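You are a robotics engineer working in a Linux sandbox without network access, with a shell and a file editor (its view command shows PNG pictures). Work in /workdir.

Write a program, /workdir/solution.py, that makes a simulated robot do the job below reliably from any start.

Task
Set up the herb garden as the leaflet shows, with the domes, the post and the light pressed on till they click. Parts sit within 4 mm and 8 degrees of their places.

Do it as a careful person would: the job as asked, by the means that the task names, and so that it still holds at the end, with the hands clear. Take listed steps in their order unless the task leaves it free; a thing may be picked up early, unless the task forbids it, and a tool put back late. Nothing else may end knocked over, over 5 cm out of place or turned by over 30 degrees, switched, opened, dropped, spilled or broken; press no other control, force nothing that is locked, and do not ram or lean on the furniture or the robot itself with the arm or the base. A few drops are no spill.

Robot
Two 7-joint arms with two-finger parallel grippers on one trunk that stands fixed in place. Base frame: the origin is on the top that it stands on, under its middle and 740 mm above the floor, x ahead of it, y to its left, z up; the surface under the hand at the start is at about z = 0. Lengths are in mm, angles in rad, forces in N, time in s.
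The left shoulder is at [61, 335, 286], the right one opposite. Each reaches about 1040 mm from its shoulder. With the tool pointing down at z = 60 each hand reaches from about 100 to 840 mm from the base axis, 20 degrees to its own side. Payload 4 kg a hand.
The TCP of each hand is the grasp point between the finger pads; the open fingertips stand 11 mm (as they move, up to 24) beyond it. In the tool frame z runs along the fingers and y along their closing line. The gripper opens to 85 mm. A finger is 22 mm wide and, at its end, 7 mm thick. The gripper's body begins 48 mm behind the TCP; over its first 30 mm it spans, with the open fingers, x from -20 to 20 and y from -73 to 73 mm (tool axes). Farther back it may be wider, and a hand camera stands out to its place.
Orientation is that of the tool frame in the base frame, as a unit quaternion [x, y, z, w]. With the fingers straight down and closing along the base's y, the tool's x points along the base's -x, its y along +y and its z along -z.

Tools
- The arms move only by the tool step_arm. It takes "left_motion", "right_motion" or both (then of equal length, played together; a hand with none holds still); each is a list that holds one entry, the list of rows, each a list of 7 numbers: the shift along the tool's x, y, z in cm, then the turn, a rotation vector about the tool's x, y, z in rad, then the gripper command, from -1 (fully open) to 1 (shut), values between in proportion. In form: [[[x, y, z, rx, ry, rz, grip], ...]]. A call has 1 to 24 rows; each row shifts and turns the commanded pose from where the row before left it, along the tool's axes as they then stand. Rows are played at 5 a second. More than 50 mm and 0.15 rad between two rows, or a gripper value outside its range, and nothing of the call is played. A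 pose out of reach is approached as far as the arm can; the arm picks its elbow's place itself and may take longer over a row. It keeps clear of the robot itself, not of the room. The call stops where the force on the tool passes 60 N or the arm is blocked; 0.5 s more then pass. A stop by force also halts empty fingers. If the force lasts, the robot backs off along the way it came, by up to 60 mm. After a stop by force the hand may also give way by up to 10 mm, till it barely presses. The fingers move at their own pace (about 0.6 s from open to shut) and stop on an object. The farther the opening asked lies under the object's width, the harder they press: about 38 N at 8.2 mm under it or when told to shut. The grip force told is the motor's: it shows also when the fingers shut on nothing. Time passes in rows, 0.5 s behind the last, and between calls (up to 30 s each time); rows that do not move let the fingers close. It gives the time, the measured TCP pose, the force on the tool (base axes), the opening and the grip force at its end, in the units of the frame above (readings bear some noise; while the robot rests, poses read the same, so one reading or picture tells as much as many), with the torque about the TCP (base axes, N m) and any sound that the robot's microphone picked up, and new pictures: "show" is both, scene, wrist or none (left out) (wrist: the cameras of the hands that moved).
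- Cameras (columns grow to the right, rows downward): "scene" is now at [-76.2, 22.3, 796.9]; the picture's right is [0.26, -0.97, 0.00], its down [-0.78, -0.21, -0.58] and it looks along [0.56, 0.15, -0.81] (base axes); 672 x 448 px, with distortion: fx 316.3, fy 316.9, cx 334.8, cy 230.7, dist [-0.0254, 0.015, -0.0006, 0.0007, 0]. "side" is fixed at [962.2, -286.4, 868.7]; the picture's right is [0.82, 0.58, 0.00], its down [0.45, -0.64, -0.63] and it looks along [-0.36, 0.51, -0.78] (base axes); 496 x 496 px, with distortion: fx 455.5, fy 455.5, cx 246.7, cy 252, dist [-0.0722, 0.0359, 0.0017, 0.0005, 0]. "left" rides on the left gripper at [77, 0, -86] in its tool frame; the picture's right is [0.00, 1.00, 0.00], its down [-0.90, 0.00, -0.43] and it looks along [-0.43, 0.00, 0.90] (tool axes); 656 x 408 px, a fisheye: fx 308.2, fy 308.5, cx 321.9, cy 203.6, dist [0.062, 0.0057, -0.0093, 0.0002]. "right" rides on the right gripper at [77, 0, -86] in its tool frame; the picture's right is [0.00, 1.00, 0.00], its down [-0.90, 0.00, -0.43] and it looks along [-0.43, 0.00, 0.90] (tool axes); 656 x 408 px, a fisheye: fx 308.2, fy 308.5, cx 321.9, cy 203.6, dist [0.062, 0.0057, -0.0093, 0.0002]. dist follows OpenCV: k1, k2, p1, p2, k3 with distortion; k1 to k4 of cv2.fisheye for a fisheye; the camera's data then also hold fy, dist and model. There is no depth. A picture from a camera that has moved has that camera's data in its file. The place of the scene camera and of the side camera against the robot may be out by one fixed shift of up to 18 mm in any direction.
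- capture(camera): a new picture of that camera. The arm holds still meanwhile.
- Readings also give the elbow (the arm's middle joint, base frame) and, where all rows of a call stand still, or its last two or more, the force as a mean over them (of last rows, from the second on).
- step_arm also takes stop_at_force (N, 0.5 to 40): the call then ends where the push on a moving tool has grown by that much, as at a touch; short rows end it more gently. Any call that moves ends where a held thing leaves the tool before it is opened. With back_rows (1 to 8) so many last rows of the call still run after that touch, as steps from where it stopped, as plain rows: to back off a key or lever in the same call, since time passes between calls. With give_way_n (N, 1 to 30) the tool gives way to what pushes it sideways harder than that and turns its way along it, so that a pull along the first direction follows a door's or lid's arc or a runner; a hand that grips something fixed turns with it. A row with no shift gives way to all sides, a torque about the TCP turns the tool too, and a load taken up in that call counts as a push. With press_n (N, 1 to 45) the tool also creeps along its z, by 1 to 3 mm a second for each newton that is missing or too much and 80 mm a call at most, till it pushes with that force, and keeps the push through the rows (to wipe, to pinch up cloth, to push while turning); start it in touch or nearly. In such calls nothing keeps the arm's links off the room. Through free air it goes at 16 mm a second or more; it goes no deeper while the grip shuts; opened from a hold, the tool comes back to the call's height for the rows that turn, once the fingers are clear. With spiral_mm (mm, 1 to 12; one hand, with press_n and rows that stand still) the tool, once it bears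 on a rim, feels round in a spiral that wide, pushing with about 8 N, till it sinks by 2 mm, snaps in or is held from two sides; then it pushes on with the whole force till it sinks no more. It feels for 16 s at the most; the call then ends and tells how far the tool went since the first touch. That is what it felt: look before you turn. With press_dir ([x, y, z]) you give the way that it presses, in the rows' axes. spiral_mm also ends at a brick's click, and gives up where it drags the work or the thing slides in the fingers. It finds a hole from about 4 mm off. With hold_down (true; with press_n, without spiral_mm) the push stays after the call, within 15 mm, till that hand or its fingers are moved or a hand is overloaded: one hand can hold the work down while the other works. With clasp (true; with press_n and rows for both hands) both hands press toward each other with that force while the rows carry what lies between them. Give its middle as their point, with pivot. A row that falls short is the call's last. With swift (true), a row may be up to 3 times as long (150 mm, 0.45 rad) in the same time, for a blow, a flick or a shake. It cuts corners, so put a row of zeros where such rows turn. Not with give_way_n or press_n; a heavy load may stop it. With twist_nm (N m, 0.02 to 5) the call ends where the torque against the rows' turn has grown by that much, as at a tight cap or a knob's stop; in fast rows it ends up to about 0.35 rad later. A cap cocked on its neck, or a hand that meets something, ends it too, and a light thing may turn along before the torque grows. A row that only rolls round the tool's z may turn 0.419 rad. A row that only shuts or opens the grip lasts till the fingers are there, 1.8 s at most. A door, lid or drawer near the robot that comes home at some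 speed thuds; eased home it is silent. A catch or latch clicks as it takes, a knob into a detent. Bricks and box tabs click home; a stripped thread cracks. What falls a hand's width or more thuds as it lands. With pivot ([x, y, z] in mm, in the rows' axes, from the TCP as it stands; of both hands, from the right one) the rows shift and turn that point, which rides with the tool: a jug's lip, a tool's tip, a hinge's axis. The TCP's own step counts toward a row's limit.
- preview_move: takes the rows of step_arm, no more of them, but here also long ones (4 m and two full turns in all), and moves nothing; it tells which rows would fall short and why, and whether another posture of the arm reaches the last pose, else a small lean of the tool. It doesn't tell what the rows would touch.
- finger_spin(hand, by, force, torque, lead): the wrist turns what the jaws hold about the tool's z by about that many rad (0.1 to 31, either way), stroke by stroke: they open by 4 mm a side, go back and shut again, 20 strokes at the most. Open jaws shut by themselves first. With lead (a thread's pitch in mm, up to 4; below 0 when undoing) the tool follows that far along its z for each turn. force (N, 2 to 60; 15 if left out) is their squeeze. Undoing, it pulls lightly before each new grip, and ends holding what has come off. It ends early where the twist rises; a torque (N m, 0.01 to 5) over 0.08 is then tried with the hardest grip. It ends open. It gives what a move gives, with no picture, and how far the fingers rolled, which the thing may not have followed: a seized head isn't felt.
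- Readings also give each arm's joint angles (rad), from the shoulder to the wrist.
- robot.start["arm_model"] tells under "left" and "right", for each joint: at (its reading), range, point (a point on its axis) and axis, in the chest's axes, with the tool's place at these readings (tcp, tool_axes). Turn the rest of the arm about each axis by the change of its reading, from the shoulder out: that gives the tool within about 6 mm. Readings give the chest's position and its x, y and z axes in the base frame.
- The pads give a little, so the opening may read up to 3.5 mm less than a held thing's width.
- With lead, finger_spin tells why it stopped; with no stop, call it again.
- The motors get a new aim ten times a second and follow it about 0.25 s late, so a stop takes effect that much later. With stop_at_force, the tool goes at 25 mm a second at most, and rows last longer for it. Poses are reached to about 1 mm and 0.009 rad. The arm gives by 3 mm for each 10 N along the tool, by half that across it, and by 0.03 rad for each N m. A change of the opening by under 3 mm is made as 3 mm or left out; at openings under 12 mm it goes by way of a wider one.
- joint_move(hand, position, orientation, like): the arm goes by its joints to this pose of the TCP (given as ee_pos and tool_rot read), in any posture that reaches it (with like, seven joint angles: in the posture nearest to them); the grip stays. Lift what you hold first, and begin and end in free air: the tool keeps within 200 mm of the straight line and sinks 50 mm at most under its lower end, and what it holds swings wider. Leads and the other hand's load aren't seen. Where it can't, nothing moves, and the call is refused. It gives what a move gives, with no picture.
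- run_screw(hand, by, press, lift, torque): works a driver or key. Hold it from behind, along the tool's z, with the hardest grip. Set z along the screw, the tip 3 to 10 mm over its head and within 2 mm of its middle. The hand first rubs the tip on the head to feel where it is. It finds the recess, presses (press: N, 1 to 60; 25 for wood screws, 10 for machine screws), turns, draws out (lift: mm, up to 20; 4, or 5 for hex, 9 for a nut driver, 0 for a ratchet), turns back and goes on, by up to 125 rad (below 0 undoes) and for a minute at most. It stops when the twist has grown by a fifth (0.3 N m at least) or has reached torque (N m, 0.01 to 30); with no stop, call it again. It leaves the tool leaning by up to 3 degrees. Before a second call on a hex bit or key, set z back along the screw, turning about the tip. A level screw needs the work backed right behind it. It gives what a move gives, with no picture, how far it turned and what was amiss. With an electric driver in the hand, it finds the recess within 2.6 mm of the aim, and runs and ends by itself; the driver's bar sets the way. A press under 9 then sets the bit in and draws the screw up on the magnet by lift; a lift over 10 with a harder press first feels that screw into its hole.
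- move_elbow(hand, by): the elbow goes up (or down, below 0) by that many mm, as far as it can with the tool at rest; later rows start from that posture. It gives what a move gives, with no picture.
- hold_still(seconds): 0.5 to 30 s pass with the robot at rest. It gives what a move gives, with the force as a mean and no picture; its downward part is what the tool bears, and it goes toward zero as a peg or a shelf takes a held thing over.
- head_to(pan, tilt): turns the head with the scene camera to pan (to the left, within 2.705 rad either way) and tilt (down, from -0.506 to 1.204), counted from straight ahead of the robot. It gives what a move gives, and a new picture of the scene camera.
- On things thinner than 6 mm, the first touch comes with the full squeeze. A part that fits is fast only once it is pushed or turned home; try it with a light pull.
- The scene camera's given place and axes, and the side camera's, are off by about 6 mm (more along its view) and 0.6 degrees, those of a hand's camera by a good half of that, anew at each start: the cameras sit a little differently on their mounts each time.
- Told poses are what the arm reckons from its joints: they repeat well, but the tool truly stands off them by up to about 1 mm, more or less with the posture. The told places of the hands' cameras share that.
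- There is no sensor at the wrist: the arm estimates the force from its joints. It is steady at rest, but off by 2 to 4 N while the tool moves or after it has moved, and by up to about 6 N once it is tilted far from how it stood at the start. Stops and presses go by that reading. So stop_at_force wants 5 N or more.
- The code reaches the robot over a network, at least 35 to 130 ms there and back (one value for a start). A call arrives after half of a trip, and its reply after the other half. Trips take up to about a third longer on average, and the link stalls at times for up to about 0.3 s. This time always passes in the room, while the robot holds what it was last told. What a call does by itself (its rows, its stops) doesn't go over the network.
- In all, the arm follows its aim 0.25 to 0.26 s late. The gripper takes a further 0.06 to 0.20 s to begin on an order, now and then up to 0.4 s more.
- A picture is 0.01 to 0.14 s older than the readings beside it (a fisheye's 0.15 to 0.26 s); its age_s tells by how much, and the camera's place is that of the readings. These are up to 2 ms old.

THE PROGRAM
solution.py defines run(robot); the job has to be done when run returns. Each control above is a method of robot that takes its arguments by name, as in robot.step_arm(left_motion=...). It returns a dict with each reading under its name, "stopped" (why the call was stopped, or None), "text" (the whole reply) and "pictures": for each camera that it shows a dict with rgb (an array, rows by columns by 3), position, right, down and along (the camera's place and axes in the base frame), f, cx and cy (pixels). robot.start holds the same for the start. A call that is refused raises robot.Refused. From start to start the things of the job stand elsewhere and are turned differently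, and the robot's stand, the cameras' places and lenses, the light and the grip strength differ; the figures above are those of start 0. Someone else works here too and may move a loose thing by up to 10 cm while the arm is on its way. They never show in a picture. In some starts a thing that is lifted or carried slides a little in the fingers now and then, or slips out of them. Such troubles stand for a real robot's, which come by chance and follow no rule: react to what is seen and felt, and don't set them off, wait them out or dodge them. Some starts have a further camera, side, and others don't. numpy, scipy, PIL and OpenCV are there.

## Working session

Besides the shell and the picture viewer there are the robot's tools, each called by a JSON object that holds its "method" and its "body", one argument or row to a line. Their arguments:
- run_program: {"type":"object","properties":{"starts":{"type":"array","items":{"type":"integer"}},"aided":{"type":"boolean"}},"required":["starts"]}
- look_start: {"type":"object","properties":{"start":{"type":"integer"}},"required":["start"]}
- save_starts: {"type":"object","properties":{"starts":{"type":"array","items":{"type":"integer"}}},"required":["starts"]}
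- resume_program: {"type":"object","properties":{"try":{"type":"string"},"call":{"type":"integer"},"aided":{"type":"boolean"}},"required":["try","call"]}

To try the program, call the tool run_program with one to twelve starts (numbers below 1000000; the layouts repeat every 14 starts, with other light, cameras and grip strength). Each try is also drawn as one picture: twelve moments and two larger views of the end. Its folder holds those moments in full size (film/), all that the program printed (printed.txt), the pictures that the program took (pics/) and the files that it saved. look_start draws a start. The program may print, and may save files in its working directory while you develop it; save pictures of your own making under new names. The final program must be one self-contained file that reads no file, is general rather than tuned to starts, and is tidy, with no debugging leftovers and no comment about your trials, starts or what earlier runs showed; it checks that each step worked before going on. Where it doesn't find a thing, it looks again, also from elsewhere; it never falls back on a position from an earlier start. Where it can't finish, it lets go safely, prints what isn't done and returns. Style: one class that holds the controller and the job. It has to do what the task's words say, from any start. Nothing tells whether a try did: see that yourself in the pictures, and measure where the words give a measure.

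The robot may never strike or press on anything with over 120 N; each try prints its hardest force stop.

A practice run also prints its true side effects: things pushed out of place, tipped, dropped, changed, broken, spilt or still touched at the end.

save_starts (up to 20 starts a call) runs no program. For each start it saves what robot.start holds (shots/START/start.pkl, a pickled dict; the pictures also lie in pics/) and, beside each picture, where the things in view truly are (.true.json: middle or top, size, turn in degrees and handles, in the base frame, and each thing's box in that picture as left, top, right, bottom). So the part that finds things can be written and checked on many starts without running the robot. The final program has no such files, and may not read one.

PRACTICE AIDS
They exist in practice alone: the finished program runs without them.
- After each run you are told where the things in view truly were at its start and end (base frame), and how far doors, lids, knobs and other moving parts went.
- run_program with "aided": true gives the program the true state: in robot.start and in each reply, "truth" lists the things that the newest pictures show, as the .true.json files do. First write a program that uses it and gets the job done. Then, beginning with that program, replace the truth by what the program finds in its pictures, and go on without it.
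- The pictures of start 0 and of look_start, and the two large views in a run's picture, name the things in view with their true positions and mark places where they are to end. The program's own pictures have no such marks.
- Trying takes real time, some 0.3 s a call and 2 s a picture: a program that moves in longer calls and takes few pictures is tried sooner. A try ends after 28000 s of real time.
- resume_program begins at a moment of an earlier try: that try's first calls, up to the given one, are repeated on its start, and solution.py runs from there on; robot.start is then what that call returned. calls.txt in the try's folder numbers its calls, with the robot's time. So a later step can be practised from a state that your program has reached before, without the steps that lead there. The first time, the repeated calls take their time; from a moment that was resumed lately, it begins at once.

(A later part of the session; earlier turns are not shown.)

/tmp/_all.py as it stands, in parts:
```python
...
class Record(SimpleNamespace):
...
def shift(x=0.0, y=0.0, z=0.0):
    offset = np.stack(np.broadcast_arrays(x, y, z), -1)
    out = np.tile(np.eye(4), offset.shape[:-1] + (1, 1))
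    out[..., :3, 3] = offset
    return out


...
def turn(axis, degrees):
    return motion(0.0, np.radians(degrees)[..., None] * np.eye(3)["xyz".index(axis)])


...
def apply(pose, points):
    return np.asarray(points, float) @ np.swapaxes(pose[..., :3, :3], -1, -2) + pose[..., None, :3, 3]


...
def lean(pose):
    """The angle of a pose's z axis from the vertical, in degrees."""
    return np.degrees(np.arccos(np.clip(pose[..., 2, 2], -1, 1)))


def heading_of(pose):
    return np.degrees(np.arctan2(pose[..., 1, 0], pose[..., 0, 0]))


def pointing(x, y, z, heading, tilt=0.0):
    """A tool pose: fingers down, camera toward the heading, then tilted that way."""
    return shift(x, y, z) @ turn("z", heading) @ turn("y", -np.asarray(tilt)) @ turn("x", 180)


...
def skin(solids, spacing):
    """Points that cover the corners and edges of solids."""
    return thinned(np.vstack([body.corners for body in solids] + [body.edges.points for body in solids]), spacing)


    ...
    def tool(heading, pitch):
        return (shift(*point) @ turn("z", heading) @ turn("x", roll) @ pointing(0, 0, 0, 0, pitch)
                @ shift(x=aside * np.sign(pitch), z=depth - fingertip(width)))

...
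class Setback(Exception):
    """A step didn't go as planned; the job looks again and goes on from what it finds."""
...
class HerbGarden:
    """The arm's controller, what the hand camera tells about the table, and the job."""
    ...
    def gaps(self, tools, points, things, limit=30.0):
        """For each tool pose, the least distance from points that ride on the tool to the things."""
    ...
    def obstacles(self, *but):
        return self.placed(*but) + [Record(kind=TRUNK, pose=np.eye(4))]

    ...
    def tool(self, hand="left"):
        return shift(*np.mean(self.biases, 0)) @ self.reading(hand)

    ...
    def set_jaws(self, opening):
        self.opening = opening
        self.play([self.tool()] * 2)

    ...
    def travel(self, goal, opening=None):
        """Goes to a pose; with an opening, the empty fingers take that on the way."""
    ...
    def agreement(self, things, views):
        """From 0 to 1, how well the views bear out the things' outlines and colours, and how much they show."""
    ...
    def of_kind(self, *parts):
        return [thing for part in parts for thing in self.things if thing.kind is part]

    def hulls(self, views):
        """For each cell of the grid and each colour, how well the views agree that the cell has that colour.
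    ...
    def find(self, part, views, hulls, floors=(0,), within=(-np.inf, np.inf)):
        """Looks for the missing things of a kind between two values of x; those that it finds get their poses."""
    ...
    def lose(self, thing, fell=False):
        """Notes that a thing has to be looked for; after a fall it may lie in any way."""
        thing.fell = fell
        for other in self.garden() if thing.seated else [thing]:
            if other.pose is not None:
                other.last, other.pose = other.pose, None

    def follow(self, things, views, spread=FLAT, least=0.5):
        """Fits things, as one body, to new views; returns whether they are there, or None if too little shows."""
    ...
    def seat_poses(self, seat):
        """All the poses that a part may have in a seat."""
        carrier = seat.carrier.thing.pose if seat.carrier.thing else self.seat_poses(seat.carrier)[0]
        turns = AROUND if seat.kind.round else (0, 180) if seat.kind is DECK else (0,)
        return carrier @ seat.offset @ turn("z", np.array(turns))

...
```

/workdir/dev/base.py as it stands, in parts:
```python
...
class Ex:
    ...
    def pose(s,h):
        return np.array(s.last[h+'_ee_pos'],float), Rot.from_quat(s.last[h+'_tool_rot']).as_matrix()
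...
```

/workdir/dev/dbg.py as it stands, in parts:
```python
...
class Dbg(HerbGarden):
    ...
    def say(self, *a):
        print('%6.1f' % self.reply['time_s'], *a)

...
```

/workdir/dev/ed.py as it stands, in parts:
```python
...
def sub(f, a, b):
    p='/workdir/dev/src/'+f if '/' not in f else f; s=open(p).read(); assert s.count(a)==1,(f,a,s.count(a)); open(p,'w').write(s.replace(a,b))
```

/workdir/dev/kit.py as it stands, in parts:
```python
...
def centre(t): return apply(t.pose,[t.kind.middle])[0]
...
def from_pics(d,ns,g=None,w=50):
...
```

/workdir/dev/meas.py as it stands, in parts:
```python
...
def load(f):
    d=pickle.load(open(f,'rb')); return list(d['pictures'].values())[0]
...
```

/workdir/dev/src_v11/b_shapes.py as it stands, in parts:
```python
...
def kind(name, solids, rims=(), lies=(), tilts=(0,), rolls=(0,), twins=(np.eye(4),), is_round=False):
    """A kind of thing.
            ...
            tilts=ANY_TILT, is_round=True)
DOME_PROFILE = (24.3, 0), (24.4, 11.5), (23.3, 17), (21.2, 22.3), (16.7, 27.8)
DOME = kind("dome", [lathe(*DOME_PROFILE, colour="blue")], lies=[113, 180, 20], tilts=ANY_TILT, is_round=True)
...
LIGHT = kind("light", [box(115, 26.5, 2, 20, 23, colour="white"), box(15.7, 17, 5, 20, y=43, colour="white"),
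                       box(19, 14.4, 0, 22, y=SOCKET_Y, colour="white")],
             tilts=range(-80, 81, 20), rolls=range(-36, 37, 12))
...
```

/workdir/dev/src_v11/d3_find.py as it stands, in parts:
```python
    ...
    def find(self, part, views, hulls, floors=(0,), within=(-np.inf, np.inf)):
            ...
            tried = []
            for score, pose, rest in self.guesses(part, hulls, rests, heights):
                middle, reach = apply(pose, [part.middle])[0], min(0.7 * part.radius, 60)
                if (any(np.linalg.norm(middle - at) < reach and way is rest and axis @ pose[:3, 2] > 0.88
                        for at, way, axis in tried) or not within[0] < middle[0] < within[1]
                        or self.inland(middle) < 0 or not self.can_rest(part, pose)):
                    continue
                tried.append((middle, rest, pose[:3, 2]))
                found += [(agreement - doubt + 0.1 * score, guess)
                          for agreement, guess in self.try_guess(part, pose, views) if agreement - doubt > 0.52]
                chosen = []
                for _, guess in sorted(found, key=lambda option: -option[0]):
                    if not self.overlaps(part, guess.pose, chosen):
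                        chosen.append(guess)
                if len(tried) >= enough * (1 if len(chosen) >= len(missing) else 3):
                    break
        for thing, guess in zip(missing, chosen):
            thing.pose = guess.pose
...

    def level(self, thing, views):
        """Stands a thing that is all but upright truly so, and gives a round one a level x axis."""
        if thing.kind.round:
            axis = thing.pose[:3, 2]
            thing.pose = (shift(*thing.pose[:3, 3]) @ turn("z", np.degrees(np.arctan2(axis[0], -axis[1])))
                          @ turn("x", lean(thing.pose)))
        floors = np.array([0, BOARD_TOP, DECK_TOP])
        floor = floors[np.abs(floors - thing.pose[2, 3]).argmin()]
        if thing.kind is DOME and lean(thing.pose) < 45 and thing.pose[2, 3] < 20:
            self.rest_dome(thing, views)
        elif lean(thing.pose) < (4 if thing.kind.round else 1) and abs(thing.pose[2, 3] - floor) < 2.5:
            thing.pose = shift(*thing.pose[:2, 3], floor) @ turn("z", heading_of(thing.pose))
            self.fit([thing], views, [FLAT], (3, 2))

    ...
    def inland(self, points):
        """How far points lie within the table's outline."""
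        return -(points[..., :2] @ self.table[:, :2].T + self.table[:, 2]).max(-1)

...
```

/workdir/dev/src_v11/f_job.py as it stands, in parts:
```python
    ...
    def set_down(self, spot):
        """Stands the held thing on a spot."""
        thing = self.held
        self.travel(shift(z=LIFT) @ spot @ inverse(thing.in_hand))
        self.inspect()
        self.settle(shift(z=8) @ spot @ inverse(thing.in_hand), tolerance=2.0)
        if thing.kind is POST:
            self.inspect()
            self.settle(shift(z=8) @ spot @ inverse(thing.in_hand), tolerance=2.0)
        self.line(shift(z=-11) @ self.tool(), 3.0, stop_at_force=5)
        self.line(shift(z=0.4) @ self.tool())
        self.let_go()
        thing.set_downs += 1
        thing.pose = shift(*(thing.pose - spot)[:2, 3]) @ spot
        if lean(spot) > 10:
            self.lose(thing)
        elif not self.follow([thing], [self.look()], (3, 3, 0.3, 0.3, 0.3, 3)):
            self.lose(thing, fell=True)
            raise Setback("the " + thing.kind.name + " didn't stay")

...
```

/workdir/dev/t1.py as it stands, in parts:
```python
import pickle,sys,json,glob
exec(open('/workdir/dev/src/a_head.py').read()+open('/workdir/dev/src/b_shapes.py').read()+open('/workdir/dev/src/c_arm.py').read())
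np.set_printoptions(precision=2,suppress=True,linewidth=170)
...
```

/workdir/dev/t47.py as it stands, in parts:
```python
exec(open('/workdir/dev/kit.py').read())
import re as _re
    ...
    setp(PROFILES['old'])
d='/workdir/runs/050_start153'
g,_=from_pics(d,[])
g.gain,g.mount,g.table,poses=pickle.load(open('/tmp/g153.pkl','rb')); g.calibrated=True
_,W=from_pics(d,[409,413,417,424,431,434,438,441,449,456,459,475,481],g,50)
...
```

```bash
cd /workdir; python - <<'E'
exec(open('dev/ed.py').read())
sub('b_shapes.py','DOME_PROFILE = (24.3, 0), (24.4, 11.5), (23.3, 17), (21.2, 22.3), (16.7, 27.8)','DOME_PROFILE = (24, 0), (24, 11.5), (22.8, 17.3), (20.2, 23), (14.3, 29)')
E
cat > dev/t48.py <<'E'
exec(open('/workdir/dev/kit.py').read())
d='/workdir/runs/050_start153'
g,_=from_pics(d,[])
g.gain,g.mount,g.table,poses=pickle.load(open('/tmp/g153.pkl','rb')); g.calibrated=True
for t,p in zip(g.things,poses): t.pose=p
_,W=from_pics(d,[431,434,438,441],g,50)
for s in g.seats[:9]:
    t=next(t for t in g.of_kind(s.kind) if not t.seated); t.pose=g.seat_poses(s)[0]; t.seated=True; s.thing=t
L=g.of_kind(LIGHT)[0]; L.pose=None; g.find(LIGHT,W,g.hulls(W),(10,))
print([ (t.kind.name,np.round(g.agreement([t],W)[0],2)) for t in g.things if t.pose is not None])
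t=g.of_kind(DOME)[2]; g.lose(t,True); t0=time.time()
g.find(DOME,W,g.hulls(W),(0,10,82)); print(time.time()-t0,centre(t),lean(t.pose),g.agreement([t],W))
_,X=from_pics(d,[424],g,66); print(g.follow([t],X,(4,4,.3,.3,.3,4)),g.agreement([t],X),centre(t))
E
python dev/t48.py; ls dev/*.py | xargs -n1 basename | grep -v '^t[0-9]' | tr '\n' ' '; for f in dev/inj*.py; do echo "== $f"; cat $f; done | head -150
```

```text
[('tank', np.float64(0.62)), ('parts board', np.float64(0.85)), ('far board', np.float64(0.74)), ('deck', np.float64(0.76)), ('post', np.float64(0.79)), ('basket', np.float64(0.69)), ('plug', np.float64(0.0)), ('dome', np.float64(0.71)), ('basket', np.float64(0.7)), ('plug', np.float64(0.0)), ('dome', np.float64(0.5)), ('basket', np.float64(0.71)), ('plug', np.float64(0.75)), ('dome', np.float64(0.09)), ('leaflet', np.float64(0.65))]
43.92532396316528 [441.1  278.27  14.5 ] 1.493493918113918e-05 (np.float64(0.2829623760086915), np.float64(74.31913882966677))
True (np.float64(0.8100241380399502), np.float64(31.24590009977431)) [437.62 280.19  14.53]
ba.py ba2.py base.py dbg.py dims.py e1.py e2.py e3.py e4.py e5.py e6.py ed.py final_v10.py inj_chain.py inj_drag.py inj_resume.py inj_room.py kit.py m1.py m2.py m3.py meas.py mont.py mv.py old_sift.py show.py sp.py truthkit.py x1.py x2.py x3.py xbase.py xtail.py == dev/inj_chain.py

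def script(self):
    def settle_down():
        while self.missing(): self.search()
    self.park_right_hand(); self.survey()
    stroke = HerbGarden.plan_stroke
    def drag(t):
        Dbg.plan_stroke = lambda s, th, way, length, top: stroke(s, th, way, length, top) if top and length == 50 else None
        try: self.nudge(t)
        except Setback as e: print('Setback', e); self.recover()
        Dbg.plan_stroke = stroke
        settle_down(); self.say('AFTER DRAG', self.cmp(t))
    for t in [t for t in self.of_kind(BASKET, PLUG) if lean(t.pose) > 45][:1]: drag(t)
    # lay a dome on its side
    all_grips = self.usable_grips(DOME)
    grips = [g for g in all_grips if abs(g.hold[2, 2] + np.cos(np.radians(50))) < .01]
    best = min(((self.picking_costs(t, t.pose, grips), t) for t in self.of_kind(DOME)), key=lambda o: o[0].min())
    t = best[1]; grip = grips[best[0].argmin()]
    self.fetch(t, grip)
    spots, floors, costs = self.free_spots(t, 600); k = np.flatnonzero(np.abs(lean(spots) - 113) < 1)
    poses = (spots[k][:, None] @ turn('z', AROUND)).reshape(-1, 4, 4); c = np.repeat(costs[k], 24)
    c = c + self.rough_costs(poses, np.repeat(floors[k], 24), [grip])[:, 0]; o = np.argsort(c)[:100]
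    c = c[o] + self.rate(t, poses[o] @ grip.hold, [grip] * len(o), LIFT, True); self.say('lay', c.min())
    self.set_down(poses[o[c.argmin()]]); settle_down(); self.say('LAID', self.cmp(t))
    if int(self.tank.pose[0, 3]) % 2: drag(t)
    for g in all_grips: g.fits = g.fits and g.hold[2, 2] < -.7
    for _ in range(5):
        try:
            settle_down(); p = self.plan(t)
            if p.spot is None: self.say('READY', self.cmp(t)); break
            self.fetch(t, p.grip); s = self.plan_spot(t, self.free_poses(DOME), [(0.0, Record(**{**vars(self.grip), "hold": inverse(t.in_hand)}))]).spot
            self.say('TILT', lean(s)); self.set_down(s)
        except Setback as e: print('Setback', e); self.recover()
    print('end')
Dbg.run = script
== dev/inj_drag.py

_choose = Dbg.choose
def choose(self, part):
    if part is BASKET: raise Stuck('enough')
    thing, plan = _choose(self, part)
    if part is LIGHT and not self.__dict__.get('forced'):
        self.forced = True; return thing, None
    return thing, plan
Dbg.choose = choose
Dbg.plan_clearing = lambda self, thing: None
def plan_stroke(self, thing, way, length):
    if length < 50 or way[0] > -0.8: return None
    heading, tilt = (grid.ravel() for grid in np.meshgrid(AROUND, [58]))
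    fingers = [Record(width=0.0, wide=0.0)] * len(tilt)
    for x, y, z in sorted(self.touch_points(thing, way), key=lambda p: p[0]):
        starts = pointing(x, y, z + tilt / 6, heading, tilt) @ shift(z=-fingertip(0.0))
        ends = shift(*length * way) @ starts
        cost = self.rate(None, starts, fingers, LIFT) + self.rate(thing, ends, fingers, LIFT) + tilt / 5
        if np.isfinite(cost).any():
            print('stroke', x, y, z, way, length)
            return starts[cost.argmin()], ends[cost.argmin()]
Dbg.plan_stroke = plan_stroke
== dev/inj_resume.py

def _restore(g, d, name):
    st = pickle.load(open(f'{d}/{name}.pkl', 'rb')); st = st.get('state', st)
    g.mount, g.gain, g.table, g.calibrated = st['mount'], st['gain'], st['table'], True
    for t, u in zip(g.things, st['things']):
        for k in ('pose', 'last', 'in_hand', 'seated', 'clicked', 'fell'): setattr(t, k, u.get(k))
    g.held = g.things[st['held']] if st['held'] is not None else None
    for s, i in zip(g.seats, st['seats']): s.thing = g.things[i] if i is not None else None
    g.grip = Record(**st['grip']) if st['grip'] else None; g.opening = st['opening']; g.biases = [st['bias']]
    g.reply = st['reply']
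_init = Dbg.__init__
def init(self, robot):
    d = '/workdir/runs/040_start113'
    st = pickle.load(open(d + '/start.pkl', 'rb'))
    st['pictures'] = {'left': {'position': np.zeros(3)}}
    _init(self, Record(start=st)); self.robot = robot
    _restore(self, d, 'plan072'); self.light_tries = 0; self.garden_measured = False
Dbg.__init__ = init
== dev/inj_room.py

_choose = Dbg.choose
def choose(self, part):
    thing, plan = _choose(self, part)
    done = self.__dict__.setdefault('done', [])
    if part.round and part.name not in done:
        done.append(part.name); return thing, None
    return thing, plan
Dbg.choose = choose
_pc = Dbg.plan_clearing
Dbg.plan_clearing = lambda self, thing: _pc(self, thing) if (len(self.done) + int(self.tank.pose[0, 3] / 7)) % 3 == 0 else None
```

```bash
cd /workdir; cat >> dev/t48.py <<'E'
tg=HerbGarden.try_guess
def try_guess(self,part,pose,views):
    r=list(tg(self,part,pose,views))
    print('try',apply(pose,[part.middle])[0],round(lean(pose)),[(round(a,2),centre(q),round(lean(q.pose))) for a,q in r]); return r
HerbGarden.try_guess=try_guess
g.lose(t,True); g.find(DOME,W,g.hulls(W),(0,10,82))
E
python dev/t48.py | tail -n +4 | head -60
```

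```text
try [445.   270.    22.08] 113 [(np.float64(0.55), array([446.58, 273.06,  21.05]), 112)]
try [440.   275.    22.08] 113 [(np.float64(0.58), array([438.43, 273.89,  21.63]), 113)]
try [445.   275.    22.08] 113 [(np.float64(0.56), array([445.95, 276.08,  20.96]), 113)]
try [445.   270.    22.08] 113 [(np.float64(0.59), array([445.32, 271.17,  22.34]), 113)]
try [440.   275.    22.08] 113 [(np.float64(0.59), array([439.48, 270.72,  21.8 ]), 114)]
try [440.   275.    21.83] 20 [(np.float64(0.69), array([441.24, 271.84,  26.55]), 24)]
try [440.  275.   14.5] 180 [(np.float64(0.69), array([442.29, 272.8 ,  14.68]), 177)]
try [445.   275.    22.08] 113 [(np.float64(0.59), array([442.87, 277.65,  20.55]), 111)]
try [440.   270.    22.08] 113 [(np.float64(0.56), array([442.6 , 269.02,  21.42]), 112)]
try [445.   275.    21.83] 20 [(np.float64(0.71), array([442.11, 275.04,  26.76]), 25)]
try [440.   270.    21.83] 20 [(np.float64(0.69), array([444.01, 271.66,  26.77]), 23)]
try [445.   275.    22.08] 113 [(np.float64(0.58), array([439.2 , 275.99,  21.03]), 113)]
try [445.   275.    18.52] 160 [(np.float64(0.62), array([443.46, 275.03,  18.65]), 160)]
try [440.  275.   20.3] 140 [(np.float64(0.65), array([439.32, 273.57,  19.98]), 141)]
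try [445.   270.    21.74] 120 [(np.float64(0.56), array([446.74, 271.71,  20.96]), 120)]
try [440.   275.    18.52] 160 [(np.float64(0.65), array([441.28, 274.41,  17.9 ]), 158)]
try [445.  275.   20.3] 140 [(np.float64(0.58), array([444.51, 275.73,  19.  ]), 142)]
try [445.  270.   20.3] 140 [(np.float64(0.58), array([446.14, 273.87,  19.83]), 141)]
try [440.  275.   20.3] 140 [(np.float64(0.55), array([440.83, 271.45,  19.88]), 142)]
try [445.   275.    21.74] 120 [(np.float64(0.55), array([445.25, 276.47,  19.88]), 121)]
try [440.   275.    21.74] 120 [(np.float64(0.58), array([438.26, 274.06,  21.42]), 121)]
try [445.   270.    18.52] 160 [(np.float64(0.62), array([444.18, 272.8 ,  18.42]), 162)]
try [440.   275.    21.83] 20 [(np.float64(0.69), array([441.24, 271.84,  26.55]), 24)]
try [445.   270.    28.03] 60 [(np.float64(0.6), array([446.07, 271.32,  25.9 ]), 58)]
try [445.   270.    26.53] 40 [(np.float64(0.71), array([445.8 , 272.85,  26.24]), 39)]
try [440.   270.    21.74] 120 [(np.float64(0.55), array([442.52, 269.01,  20.72]), 121)]
try [440.  275.   14.5] 180 [(np.float64(0.69), array([442.29, 272.8 ,  14.68]), 177)]
try [440.   275.    26.53] 40 [(np.float64(0.69), array([439.16, 272.92,  26.23]), 40)]
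try [445.   270.    21.74] 120 [(np.float64(0.55), array([446.4 , 273.72,  20.35]), 122)]
try [440.   275.    21.74] 120 [(np.float64(0.58), array([439.57, 270.19,  21.27]), 118)]
try [445.   270.    26.15] 80 [(np.float64(0.61), array([447.36, 272.37,  23.6 ]), 80)]
try [445.   275.    21.74] 120 [(np.float64(0.58), array([439.35, 275.81,  20.41]), 121)]
try [440.   270.    26.53] 40 [(np.float64(0.67), array([442.44, 269.61,  26.37]), 37)]
try [445.   275.    21.83] 20 [(np.float64(0.71), array([442.11, 275.04,  26.76]), 25)]
try [440.   270.    21.83] 20 [(np.float64(0.69), array([444.01, 271.66,  26.77]), 23)]
try [445.   270.    23.11] 100 [(np.float64(0.58), array([447.75, 273.11,  22.05]), 98)]
try [445.   275.    26.15] 80 [(np.float64(0.56), array([438.12, 274.18,  23.71]), 81)]
try [445.   275.    26.53] 40 [(np.float64(0.7), array([444.94, 275.57,  26.15]), 38)]
try [445.  275.   20.3] 140 [(np.float64(0.59), array([441.15, 275.57,  18.69]), 142)]
```

```bash
cd /workdir; grep -n "def gaps" -A16 dev/src/*.py; grep -n "def obstacles" -A8 dev/src/*.py; grep -n "misses" dev/src/*.py; grep -n "def free_spots" -A40 dev/src/e_plan.py
```

```text
dev/src/c_arm.py:126:    def gaps(self, tools, points, things, limit=30.0):
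dev/src/c_arm.py-127-        """For each tool pose, the least distance from points that ride on the tool to the things."""
dev/src/c_arm.py-128-        least = np.full(len(tools), limit)
dev/src/c_arm.py-129-        for thing in things:
dev/src/c_arm.py-130-            local = inverse(thing.pose) @ tools
dev/src/c_arm.py-131-            middle = apply(inverse(local), [thing.kind.middle])[:, 0]
dev/src/c_arm.py-132-            outside = np.maximum(np.maximum(points.min(0) - middle, middle - points.max(0)), 0)
dev/src/c_arm.py-133-            near = np.linalg.norm(outside, axis=1) < thing.kind.radius + limit
dev/src/c_arm.py-134-            if near.any():
dev/src/c_arm.py-135-                placed = apply(local[near], points).astype(np.float32)
dev/src/c_arm.py-136-                for body in thing.kind.solids:
dev/src/c_arm.py-137-                    least[near] = np.minimum(least[near], distance(body, placed, limit).min(1))
dev/src/c_arm.py-138-        return least
dev/src/c_arm.py-139-
dev/src/c_arm.py-140-    def placed(self, *but):
dev/src/c_arm.py-141-        """The things whose places are known and that aren't in the hand."""
dev/src/c_arm.py-142-        return [thing for thing in self.things if thing.pose is not None and thing not in (self.held, *but)]
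dev/src/c_arm.py:144:    def obstacles(self, *but):
dev/src/c_arm.py-145-        return self.placed(*but) + [Record(kind=TRUNK, pose=np.eye(4))]
dev/src/c_arm.py-146-
dev/src/c_arm.py-147-    def missing(self):
dev/src/c_arm.py-148-        return [thing for thing in self.things if thing.pose is None]
dev/src/c_arm.py-149-
dev/src/c_arm.py-150-    def skyline(self):
dev/src/c_arm.py-151-        """By how much the things stand, or last stood, higher than loose parts do."""
dev/src/c_arm.py-152-        known = [(thing.last if thing.pose is None else thing.pose, thing.kind) for thing in self.things
dev/src/c_arm.py:33:        self.misses = 0
dev/src/f_job.py:67:        self.held, self.taken_at, self.misses, self.tries_left = thing, goal, 0, 5
dev/src/f_job.py:201:                self.misses += 1
dev/src/f_job.py:342:        if self.grip.fits and thing.kind is self.due() and self.misses < 2:
240:    def free_spots(self, thing, most):
241-        """Resting poses on bare table or board with room around them, with the height of each floor and a cost."""
242-        found, others = [], self.obstacles(thing)
243-        if self.crowded not in (None, thing) and not self.crowded.seated and self.crowded.pose is not None:
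244-            others.append(Record(kind=ELBOW_ROOM, pose=shift(*self.crowded.pose[:2, 3])))
245-        for (number, rest), _ in product(enumerate(thing.kind.rests), range(5)):
246-            x, y, heading = self.chance.uniform([200, -120, 0], [960, 360, 360], (4000, 3)).T
247-            places, body = shift(x, y, 0) @ turn("z", heading), apply(rest, thing.kind.skin)
248-            foot = body[body[:, 2] < 3]
249-            foot = thinned(foot, 1 + len(foot) / 8)
250-            rim = np.vstack([foot + (30 if thing.kind is POST or number else 10) * unit(foot * [1, 1, 0]), foot])
251-            height = self.bare_height(apply(places, rim))
252-            level = height[:, np.abs(rim[:, 0]) < 50].min(1) >= height.max(1)
253-            floors = height[level].max(1)
254-            places = shift(z=floors) @ places[level]
255-            room = np.minimum(self.gaps(shift(z=40) @ places, thinned(body, 15.0), others, 40.0),
256-                              4 * self.gaps(shift(z=9) @ places, rim, others, 10.0))
257-            way = sum(np.linalg.norm(places[:, :2, 3] - other.pose[:2, 3], axis=1) for other in (thing, self.tank))
258-            cost = way / 100 + (40 - room) / 4 + 10 * number + np.maximum(130 - self.inland(places[:, :3, 3]), 0) / 10
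259-            kept = np.flatnonzero(room > 20)[:most // len(thing.kind.rests) // 5]
260-            found.append((places[kept] @ rest, floors[kept], cost[kept]))
261-        return map(np.concatenate, zip(*found))
```

```bash
cd /workdir; python - <<'E'
exec(open('dev/ed.py').read())
sub('d3_find.py','''                found += [(agreement - doubt + 0.1 * score, guess)
''','''                found += [(agreement - doubt + 0.1 * (score - self.teeters(part, guess.pose)), guess)
''')
sub('d3_find.py','''    def level(self, thing, views):''','''    def teeters(self, part, pose):
        """Whether a part at a pose would tip over or drop, with nothing near enough to prop it."""
        points, things = apply(pose, part.skin), self.obstacles()
        steady = any(abs(lean(pose) - lean(rest)) < 10 for rest in part.rests if not 1 < lean(rest) < 45)
        if steady:
            return min(points[:, 2].min(), self.gaps(pose[None], part.skin, things)[0]) > 4
        return self.gaps(pose[None], part.skin[points[:, 2] > points[:, 2].min() + 7], things)[0] > 3.3

    def level(self, thing, views):''')
sub('f_job.py','''        if lean(spot) > 10:
            self.lose(thing)
''','''        if lean(spot) > 10 or self.misses:
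            self.lose(thing, fell=self.misses > 0)
''')
E
sed -i 's/print(.try.,apply(pose,\[part.middle\])\[0\],round(lean(pose)),\[(round(a,2),/print("try",apply(pose,[part.middle])[0],round(lean(pose)),[(round(a,2),self.teeters(part,q.pose),/' dev/t48.py; python dev/t48.py | sed 's/np.float64//g; s/array//g' | head -24
```

```text
[('tank', (0.62)), ('parts board', (0.85)), ('far board', (0.74)), ('deck', (0.76)), ('post', (0.79)), ('basket', (0.69)), ('plug', (0.0)), ('dome', (0.71)), ('basket', (0.7)), ('plug', (0.0)), ('dome', (0.5)), ('basket', (0.71)), ('plug', (0.75)), ('dome', (0.09)), ('leaflet', (0.65))]
44.27130651473999 [442.35 272.71  14.74] 175.2420940752839 ((0.7038551740921879), (91.58285419722742))
True ((0.7372934630144521), (39.36699443953538)) [442.09 272.54  14.72]
try [445.   270.    22.08] 113 [((0.55), np.False_, ([446.58, 273.06,  21.05]), 112)]
try [440.   275.    22.08] 113 [((0.58), np.False_, ([438.43, 273.89,  21.63]), 113)]
try [445.   275.    22.08] 113 [((0.56), np.False_, ([445.95, 276.08,  20.96]), 113)]
try [445.   270.    22.08] 113 [((0.59), np.False_, ([445.32, 271.17,  22.34]), 113)]
try [440.   275.    22.08] 113 [((0.59), np.False_, ([439.48, 270.72,  21.8 ]), 114)]
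try [440.   275.    21.83] 20 [((0.69), np.True_, ([441.24, 271.84,  26.55]), 24)]
try [440.  275.   14.5] 180 [((0.69), np.False_, ([442.29, 272.8 ,  14.68]), 177)]
try [445.   275.    22.08] 113 [((0.59), np.False_, ([442.87, 277.65,  20.55]), 111)]
try [440.   270.    22.08] 113 [((0.56), np.False_, ([442.6 , 269.02,  21.42]), 112)]
try [445.   275.    21.83] 20 [((0.71), np.True_, ([442.11, 275.04,  26.76]), 25)]
try [440.   270.    21.83] 20 [((0.69), np.True_, ([444.01, 271.66,  26.77]), 23)]
try [445.   275.    22.08] 113 [((0.58), np.False_, ([439.2 , 275.99,  21.03]), 113)]
try [445.   275.    18.52] 160 [((0.62), np.True_, ([443.46, 275.03,  18.65]), 160)]
try [440.  275.   20.3] 140 [((0.65), np.True_, ([439.32, 273.57,  19.98]), 141)]
try [445.   270.    21.74] 120 [((0.56), np.False_, ([446.74, 271.71,  20.96]), 120)]
try [440.   275.    18.52] 160 [((0.65), np.True_, ([441.28, 274.41,  17.9 ]), 158)]
try [445.  275.   20.3] 140 [((0.58), np.True_, ([444.51, 275.73,  19.  ]), 142)]
try [445.  270.   20.3] 140 [((0.58), np.True_, ([446.14, 273.87,  19.83]), 141)]
try [440.  275.   20.3] 140 [((0.55), np.True_, ([440.83, 271.45,  19.88]), 142)]
try [445.   275.    21.74] 120 [((0.55), np.False_, ([445.25, 276.47,  19.88]), 121)]
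try [440.   275.    21.74] 120 [((0.58), np.False_, ([438.26, 274.06,  21.42]), 121)]
```

```bash
cd /workdir; python - <<'E'
exec(open('dev/ed.py').read())
sub('d3_find.py','''                found += [(agreement - doubt + 0.1 * (score - self.teeters(part, guess.pose)), guess)
''','''                found += [(agreement - doubt + 0.1 * score - 0.15 * self.teeters(part, guess.pose), guess)
''')
E
cat > dev/inj_drop.py <<'E'

DROP = (DOME,)
_insert = Dbg.insert
def insert(self, seat, index):
    t = self.held
    if t.kind in DROP and not t.__dict__.get('dropped'):
        t.dropped = True
        rng = np.random.default_rng(int(self.reply['time_s'] * 10))
        x, y = self.tank.pose[:2, 3]
        P = np.c_[rng.uniform(x - 230, x - 40, 300), rng.uniform(y - 170, y + 150, 300), np.zeros(300)]
        ok = (self.inland(P) > 110) & (self.gaps(shift(*P.T), np.array([[0, 0, 30.]]), self.obstacles()) > 20)
        p = P[ok][0]; h = heading_of(self.tool()) + rng.uniform(-20, 20)
        self.travel(pointing(p[0], p[1], rng.uniform(130, 190), h, rng.uniform(10, 55)) @ turn('z', rng.uniform(-30, 30)))
        self.say('DROP at', self.tool()[:3, 3])
        self.set_jaws(self.grip.wide)
        raise Setback('dropped for practice')
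    _insert(self, seat, index)
Dbg.insert = insert
MAXFAIL = 20
E
dev/mk.sh dev/inj_drop.py
```

```text
(no output)
```

{"method": "run_program", "body": {
  "starts": [153,147,148,150,151,152],
  "aided": true
}}

```text
start 153: the program ran to its end; ended at 1125 s after 650 calls; force stops 0; side effects: none; picture: runs/051_start153/film.png
truly, at the start (base frame, mm): herb garden tank middle [583.0, 170.0, 39.0], turned 75.0 degrees; grow deck middle [856.0, 199.0, 22.0], turned -89.0 degrees; grow basket middle [368.0, 282.0, 36.0], turned 36.0 degrees; peat plug middle [272.0, 320.0, 38.0], turned -168.0 degrees; grow basket middle [352.0, 193.0, 36.0], turned -179.0 degrees; peat plug middle [238.0, 241.0, 38.0], turned 69.0 degrees; grow basket middle [354.0, 103.0, 36.0], turned -179.0 degrees; peat plug middle [282.0, 102.0, 38.0], turned -179.0 degrees; grow dome middle [220.0, 158.0, 25.0], turned -50.0 degrees; grow dome middle [154.0, 355.0, 21.0], turned 160.0 degrees; grow dome middle [192.0, 34.0, 23.0], turned 13.0 degrees; lamp post middle [154.0, 190.0, 24.0], turned 1.0 degrees; grow light middle [1008.0, 201.0, 21.0], turned -89.0 degrees; herb garden leaflet middle [601.0, -101.0, 133.0], turned -179.0 degrees; herb garden parts board middle [258.0, 191.0, 12.0], turned -179.0 degrees
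truly, at the end (base frame, mm): herb garden tank middle [583.0, 170.0, 39.0], turned 75.0 degrees; grow deck middle [599.0, 165.0, 84.0], turned -105.0 degrees; grow basket middle [620.0, 248.0, 69.0], turned 90.0 degrees; peat plug middle [599.0, 164.0, 74.0], turned 105.0 degrees; grow basket middle [577.0, 82.0, 69.0], turned 136.0 degrees; peat plug middle [621.0, 248.0, 74.0], turned 32.0 degrees; grow basket middle [598.0, 165.0, 69.0], turned 146.0 degrees; peat plug middle [577.0, 83.0, 74.0], turned -157.0 degrees; grow dome middle [620.0, 248.0, 101.0], turned 38.0 degrees; grow dome middle [598.0, 165.0, 101.0], turned 101.0 degrees; grow dome middle [577.0, 82.0, 101.0], turned 10.0 degrees; lamp post middle [528.0, 185.0, 150.0], turned 75.0 degrees; grow light middle [569.0, 173.0, 241.0], turned 74.0 degrees; herb garden leaflet middle [601.0, -101.0, 133.0], turned -179.0 degrees
Setback: stopped in row 4 (left hand): the arm was blocked; the commanded pose is now the measured one
Setback: dropped for practice
Setback: dropped for practice
Setback: the dome has shifted
Setback: a pose is out of reach
Setback: stopped in row 4 (left hand): the held thing left the tool; the commanded pose is now the measured on
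The herb garden is set up. | sim 1125 real 1403

start 147: the program ran to its end; ended at 1296 s after 715 calls; force stops 0; side effects: none; picture: runs/051_start147/film.png
truly, at the start (base frame, mm): herb garden tank middle [591.0, 218.0, 39.0], turned 99.0 degrees; grow deck middle [812.0, 189.0, 22.0], turned -78.0 degrees; grow basket middle [384.0, 300.0, 36.0], turned 100.0 degrees; peat plug middle [231.0, 289.0, 38.0], turned -8.0 degrees; grow basket middle [394.0, 222.0, 36.0], turned 141.0 degrees; peat plug middle [305.0, 197.0, 38.0], turned 175.0 degrees; grow basket middle [371.0, 145.0, 36.0], turned 170.0 degrees; peat plug middle [316.0, 362.0, 28.0], turned -108.0 degrees; grow dome middle [194.0, 365.0, 23.0], turned 137.0 degrees; grow dome middle [235.0, 176.0, 25.0], turned -77.0 degrees; grow dome middle [145.0, 59.0, 20.0], turned 104.0 degrees; lamp post middle [180.0, 209.0, 24.0], turned -5.0 degrees; grow light middle [1012.0, 204.0, 23.0], turned 132.0 degrees; herb garden leaflet middle [517.0, -100.0, 133.0], turned 178.0 degrees; herb garden parts board middle [283.0, 199.0, 12.0], turned 175.0 degrees
truly, at the end (base frame, mm): herb garden tank middle [591.0, 218.0, 39.0], turned 99.0 degrees; grow deck middle [607.0, 221.0, 84.0], turned -81.0 degrees; grow basket middle [607.0, 221.0, 69.0], turned 51.0 degrees; peat plug middle [595.0, 307.0, 74.0], turned -68.0 degrees; grow basket middle [620.0, 137.0, 69.0], turned 105.0 degrees; peat plug middle [619.0, 137.0, 74.0], turned -176.0 degrees; grow basket middle [595.0, 305.0, 69.0], turned 144.0 degrees; peat plug middle [608.0, 223.0, 74.0], turned -63.0 degrees; grow dome middle [607.0, 221.0, 101.0], turned 74.0 degrees; grow dome middle [620.0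, 137.0, 101.0], turned -2.0 degrees; grow dome middle [595.0, 305.0, 101.0], turned -46.0 degrees; lamp post middle [535.0, 209.0, 150.0], turned 99.0 degrees; grow light middle [576.0, 216.0, 241.0], turned 99.0 degrees; herb garden leaflet middle [517.0, -100.0, 133.0], turned 178.0 degrees
Setback: the fingers missed the light
Setback: the fingers missed the light
Setback: dropped for practice
Setback: dropped for practice
Setback: dropped for practice
Setback: the dome has shifted
The herb garden is set up. | sim 1296 real 1701

start 148: the program ran to its end; ended at 1085 s after 622 calls; force stops 0; side effects: none; picture: runs/051_start148/film.png
truly, at the start (base frame, mm): herb garden tank middle [558.0, 177.0, 39.0], turned -83.0 degrees; grow deck middle [821.0, 218.0, 22.0], turned -91.0 degrees; grow basket middle [352.0, 302.0, 36.0], turned 71.0 degrees; peat plug middle [187.0, 364.0, 28.0], turned -5.0 degrees; grow basket middle [369.0, 202.0, 36.0], turned -180.0 degrees; peat plug middle [297.0, 202.0, 38.0], turned -180.0 degrees; grow basket middle [394.0, 104.0, 36.0], turned -120.0 degrees; peat plug middle [327.0, 120.0, 38.0], turned 179.0 degrees; grow dome middle [248.0, 329.0, 25.0], turned 20.0 degrees; grow dome middle [229.0, 202.0, 25.0], turned -180.0 degrees; grow dome middle [229.0, 112.0, 25.0], turned -180.0 degrees; lamp post middle [171.0, 202.0, 24.0], turned 0.0 degrees; grow light middle [1027.0, 222.0, 21.0], turned -165.0 degrees; herb garden leaflet middle [587.0, -88.0, 133.0], turned -178.0 degrees; herb garden parts board middle [275.0, 202.0, 12.0], turned -180.0 degrees
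truly, at the end (base frame, mm): herb garden tank middle [558.0, 177.0, 39.0], turned -83.0 degrees; grow deck middle [542.0, 175.0, 84.0], turned -83.0 degrees; grow basket middle [542.0, 175.0, 69.0], turned 16.0 degrees; peat plug middle [542.0, 175.0, 74.0], turned -158.0 degrees; grow basket middle [533.0, 259.0, 69.0], turned 153.0 degrees; peat plug middle [554.0, 91.0, 74.0], turned 135.0 degrees; grow basket middle [554.0, 91.0, 69.0], turned -133.0 degrees; peat plug middle [532.0, 259.0, 74.0], turned -155.0 degrees; grow dome middle [542.0, 175.0, 101.0], turned -58.0 degrees; grow dome middle [533.0, 259.0, 101.0], turned -148.0 degrees; grow dome middle [554.0, 91.0, 101.0], turned 135.0 degrees; lamp post middle [614.0, 184.0, 150.0], turned -83.0 degrees; grow light middle [572.0, 179.0, 242.0], turned -84.0 degrees; herb garden leaflet middle [587.0, -88.0, 133.0], turned -178.0 degrees
Setback: dropped for practice
Setback: moved: dome
Setback: dropped for practice
Setback: a pose is out of reach
The herb garden is set up. | sim 1085 real 1394

start 150: the program ran to its end; ended at 1230 s after 710 calls; force stops 0; side effects: none; picture: runs/051_start150/film.png
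truly, at the start (base frame, mm): herb garden tank middle [526.0, 233.0, 39.0], turned 90.0 degrees; grow deck middle [753.0, 180.0, 22.0], turned -76.0 degrees; grow basket middle [377.0, 320.0, 36.0], turned -39.0 degrees; peat plug middle [276.0, 316.0, 38.0], turned -166.0 degrees; grow basket middle [351.0, 194.0, 36.0], turned 178.0 degrees; peat plug middle [351.0, 246.0, 38.0], turned -92.0 degrees; grow basket middle [348.0, 104.0, 36.0], turned 178.0 degrees; peat plug middle [276.0, 107.0, 38.0], turned 178.0 degrees; grow dome middle [215.0, 364.0, 21.0], turned -68.0 degrees; grow dome middle [211.0, 199.0, 25.0], turned 178.0 degrees; grow dome middle [208.0, 109.0, 25.0], turned 178.0 degrees; lamp post middle [154.0, 202.0, 24.0], turned -2.0 degrees; grow light middle [940.0, 276.0, 21.0], turned -26.0 degrees; herb garden leaflet middle [642.0, -105.0, 133.0], turned -178.0 degrees; herb garden parts board middle [257.0, 198.0, 12.0], turned 178.0 degrees
truly, at the end (base frame, mm): herb garden tank middle [526.0, 233.0, 39.0], turned 90.0 degrees; grow deck middle [541.0, 233.0, 84.0], turned -90.0 degrees; grow basket middle [542.0, 233.0, 69.0], turned -90.0 degrees; peat plug middle [541.0, 317.0, 74.0], turned -113.0 degrees; grow basket middle [542.0, 148.0, 69.0], turned 164.0 degrees; peat plug middle [542.0, 149.0, 74.0], turned -94.0 degrees; grow basket middle [542.0, 318.0, 69.0], turned 162.0 degrees; peat plug middle [542.0, 231.0, 74.0], turned -164.0 degrees; grow dome middle [542.0, 233.0, 101.0], turned 25.0 degrees; grow dome middle [542.0, 318.0, 101.0], turned 157.0 degrees; grow dome middle [542.0, 148.0, 101.0], turned 138.0 degrees; lamp post middle [469.0, 233.0, 150.0], turned 90.0 degrees; grow light middle [511.0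, 233.0, 242.0], turned 90.0 degrees; herb garden leaflet middle [642.0, -105.0, 133.0], turned -178.0 degrees
Setback: dropped for practice
Setback: dropped for practice
Setback: a pose is out of reach
Setback: the dome doesn't go in
Setback: the arm doesn't get to its pose
The herb garden is set up. | sim 1230 real 1525

start 151: the program ran to its end; ended at 1126 s after 611 calls; force stops 0; side effects: none; picture: runs/051_start151/film.png
truly, at the start (base frame, mm): herb garden tank middle [607.0, 170.0, 39.0], turned 87.0 degrees; grow deck middle [800.0, 183.0, 22.0], turned 86.0 degrees; grow basket middle [300.0, 376.0, 19.0], turned 139.0 degrees; peat plug middle [158.0, 323.0, 38.0], turned 15.0 degrees; grow basket middle [396.0, 220.0, 36.0], turned -14.0 degrees; peat plug middle [221.0, 174.0, 38.0], turned 26.0 degrees; grow basket middle [393.0, 139.0, 36.0], turned 78.0 degrees; peat plug middle [302.0, 103.0, 38.0], turned -179.0 degrees; grow dome middle [229.0, 282.0, 25.0], turned -179.0 degrees; grow dome middle [401.0, 348.0, 20.0], turned 24.0 degrees; grow dome middle [234.0, 102.0, 25.0], turned -179.0 degrees; lamp post middle [173.0, 190.0, 24.0], turned 1.0 degrees; grow light middle [1018.0, 182.0, 19.0], turned -28.0 degrees; herb garden leaflet middle [619.0, -95.0, 133.0], turned -176.0 degrees; herb garden parts board middle [277.0, 193.0, 12.0], turned -179.0 degrees
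truly, at the end (base frame, mm): herb garden tank middle [607.0, 170.0, 39.0], turned 87.0 degrees; grow deck middle [623.0, 169.0, 84.0], turned 87.0 degrees; grow basket middle [620.0, 84.0, 69.0], turned -39.0 degrees; peat plug middle [620.0, 85.0, 74.0], turned -125.0 degrees; grow basket middle [629.0, 254.0, 69.0], turned -63.0 degrees; peat plug middle [628.0, 255.0, 74.0], turned 14.0 degrees; grow basket middle [623.0, 168.0, 69.0], turned 40.0 degrees; peat plug middle [622.0, 169.0, 74.0], turned -146.0 degrees; grow dome middle [623.0, 168.0, 101.0], turned 139.0 degrees; grow dome middle [620.0, 84.0, 101.0], turned 102.0 degrees; grow dome middle [629.0, 254.0, 101.0], turned 93.0 degrees; lamp post middle [550.0, 173.0, 150.0], turned 87.0 degrees; grow light middle [592.0, 170.0, 242.0], turned 86.0 degrees; herb garden leaflet middle [619.0, -95.0, 133.0], turned -176.0 degrees
Setback: dropped for practice
Setback: dropped for practice
Setback: dropped for practice
The herb garden is set up. | sim 1125 real 1351

start 152: the program ran to its end; ended at 899 s after 433 calls; force stops 0; side effects: herb dome3 on the floor; picture: runs/051_start152/film.png
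truly, at the start (base frame, mm): herb garden tank middle [575.0, 172.0, 39.0], turned 180.0 degrees; grow deck middle [807.0, 215.0, 22.0], turned -95.0 degrees; grow basket middle [360.0, 273.0, 36.0], turned 72.0 degrees; peat plug middle [435.0, 376.0, 12.0], turned 139.0 degrees; grow basket middle [369.0, 202.0, 36.0], turned -180.0 degrees; peat plug middle [297.0, 202.0, 38.0], turned -180.0 degrees; grow basket middle [393.0, 109.0, 36.0], turned -14.0 degrees; peat plug middle [297.0, 112.0, 38.0], turned -180.0 degrees; grow dome middle [248.0, 349.0, 25.0], turned 89.0 degrees; grow dome middle [160.0, 43.0, 21.0], turned -162.0 degrees; grow dome middle [229.0, 112.0, 25.0], turned -180.0 degrees; lamp post middle [171.0, 202.0, 24.0], turned 0.0 degrees; grow light middle [1024.0, 210.0, 21.0], turned -168.0 degrees; herb garden leaflet middle [599.0, -94.0, 133.0], turned -178.0 degrees; herb garden parts board middle [275.0, 202.0, 12.0], turned -180.0 degrees
truly, at the end (base frame, mm): herb garden tank middle [575.0, 172.0, 39.0], turned -180.0 degrees; grow deck middle [574.0, 188.0, 84.0], turned -180.0 degrees; grow basket middle [489.0, 189.0, 69.0], turned 63.0 degrees; peat plug middle [660.0, 189.0, 74.0], turned 7.0 degrees; grow basket middle [659.0, 189.0, 69.0], turned -168.0 degrees; peat plug middle [488.0, 189.0, 74.0], turned -167.0 degrees; grow basket middle [574.0, 188.0, 69.0], turned 12.0 degrees; peat plug middle [574.0, 188.0, 74.0], turned -156.0 degrees; grow dome middle [248.0, 349.0, 25.0], turned 89.0 degrees; grow dome middle [375.0, 193.0, 25.0], turned -143.0 degrees; grow dome middle [740.0, 739.0, -720.0], turned -62.0 degrees; lamp post middle [171.0, 202.0, 24.0], turned 0.0 degrees; grow light middle [825.0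, 229.0, 21.0], turned 111.0 degrees; herb garden leaflet middle [599.0, -94.0, 133.0], turned -178.0 degrees
Setback: dropped for practice
Setback: dropped for practice
Stopping: not found: dome
Not done: dome, dome, dome, post, light | sim 899 real 1253
```

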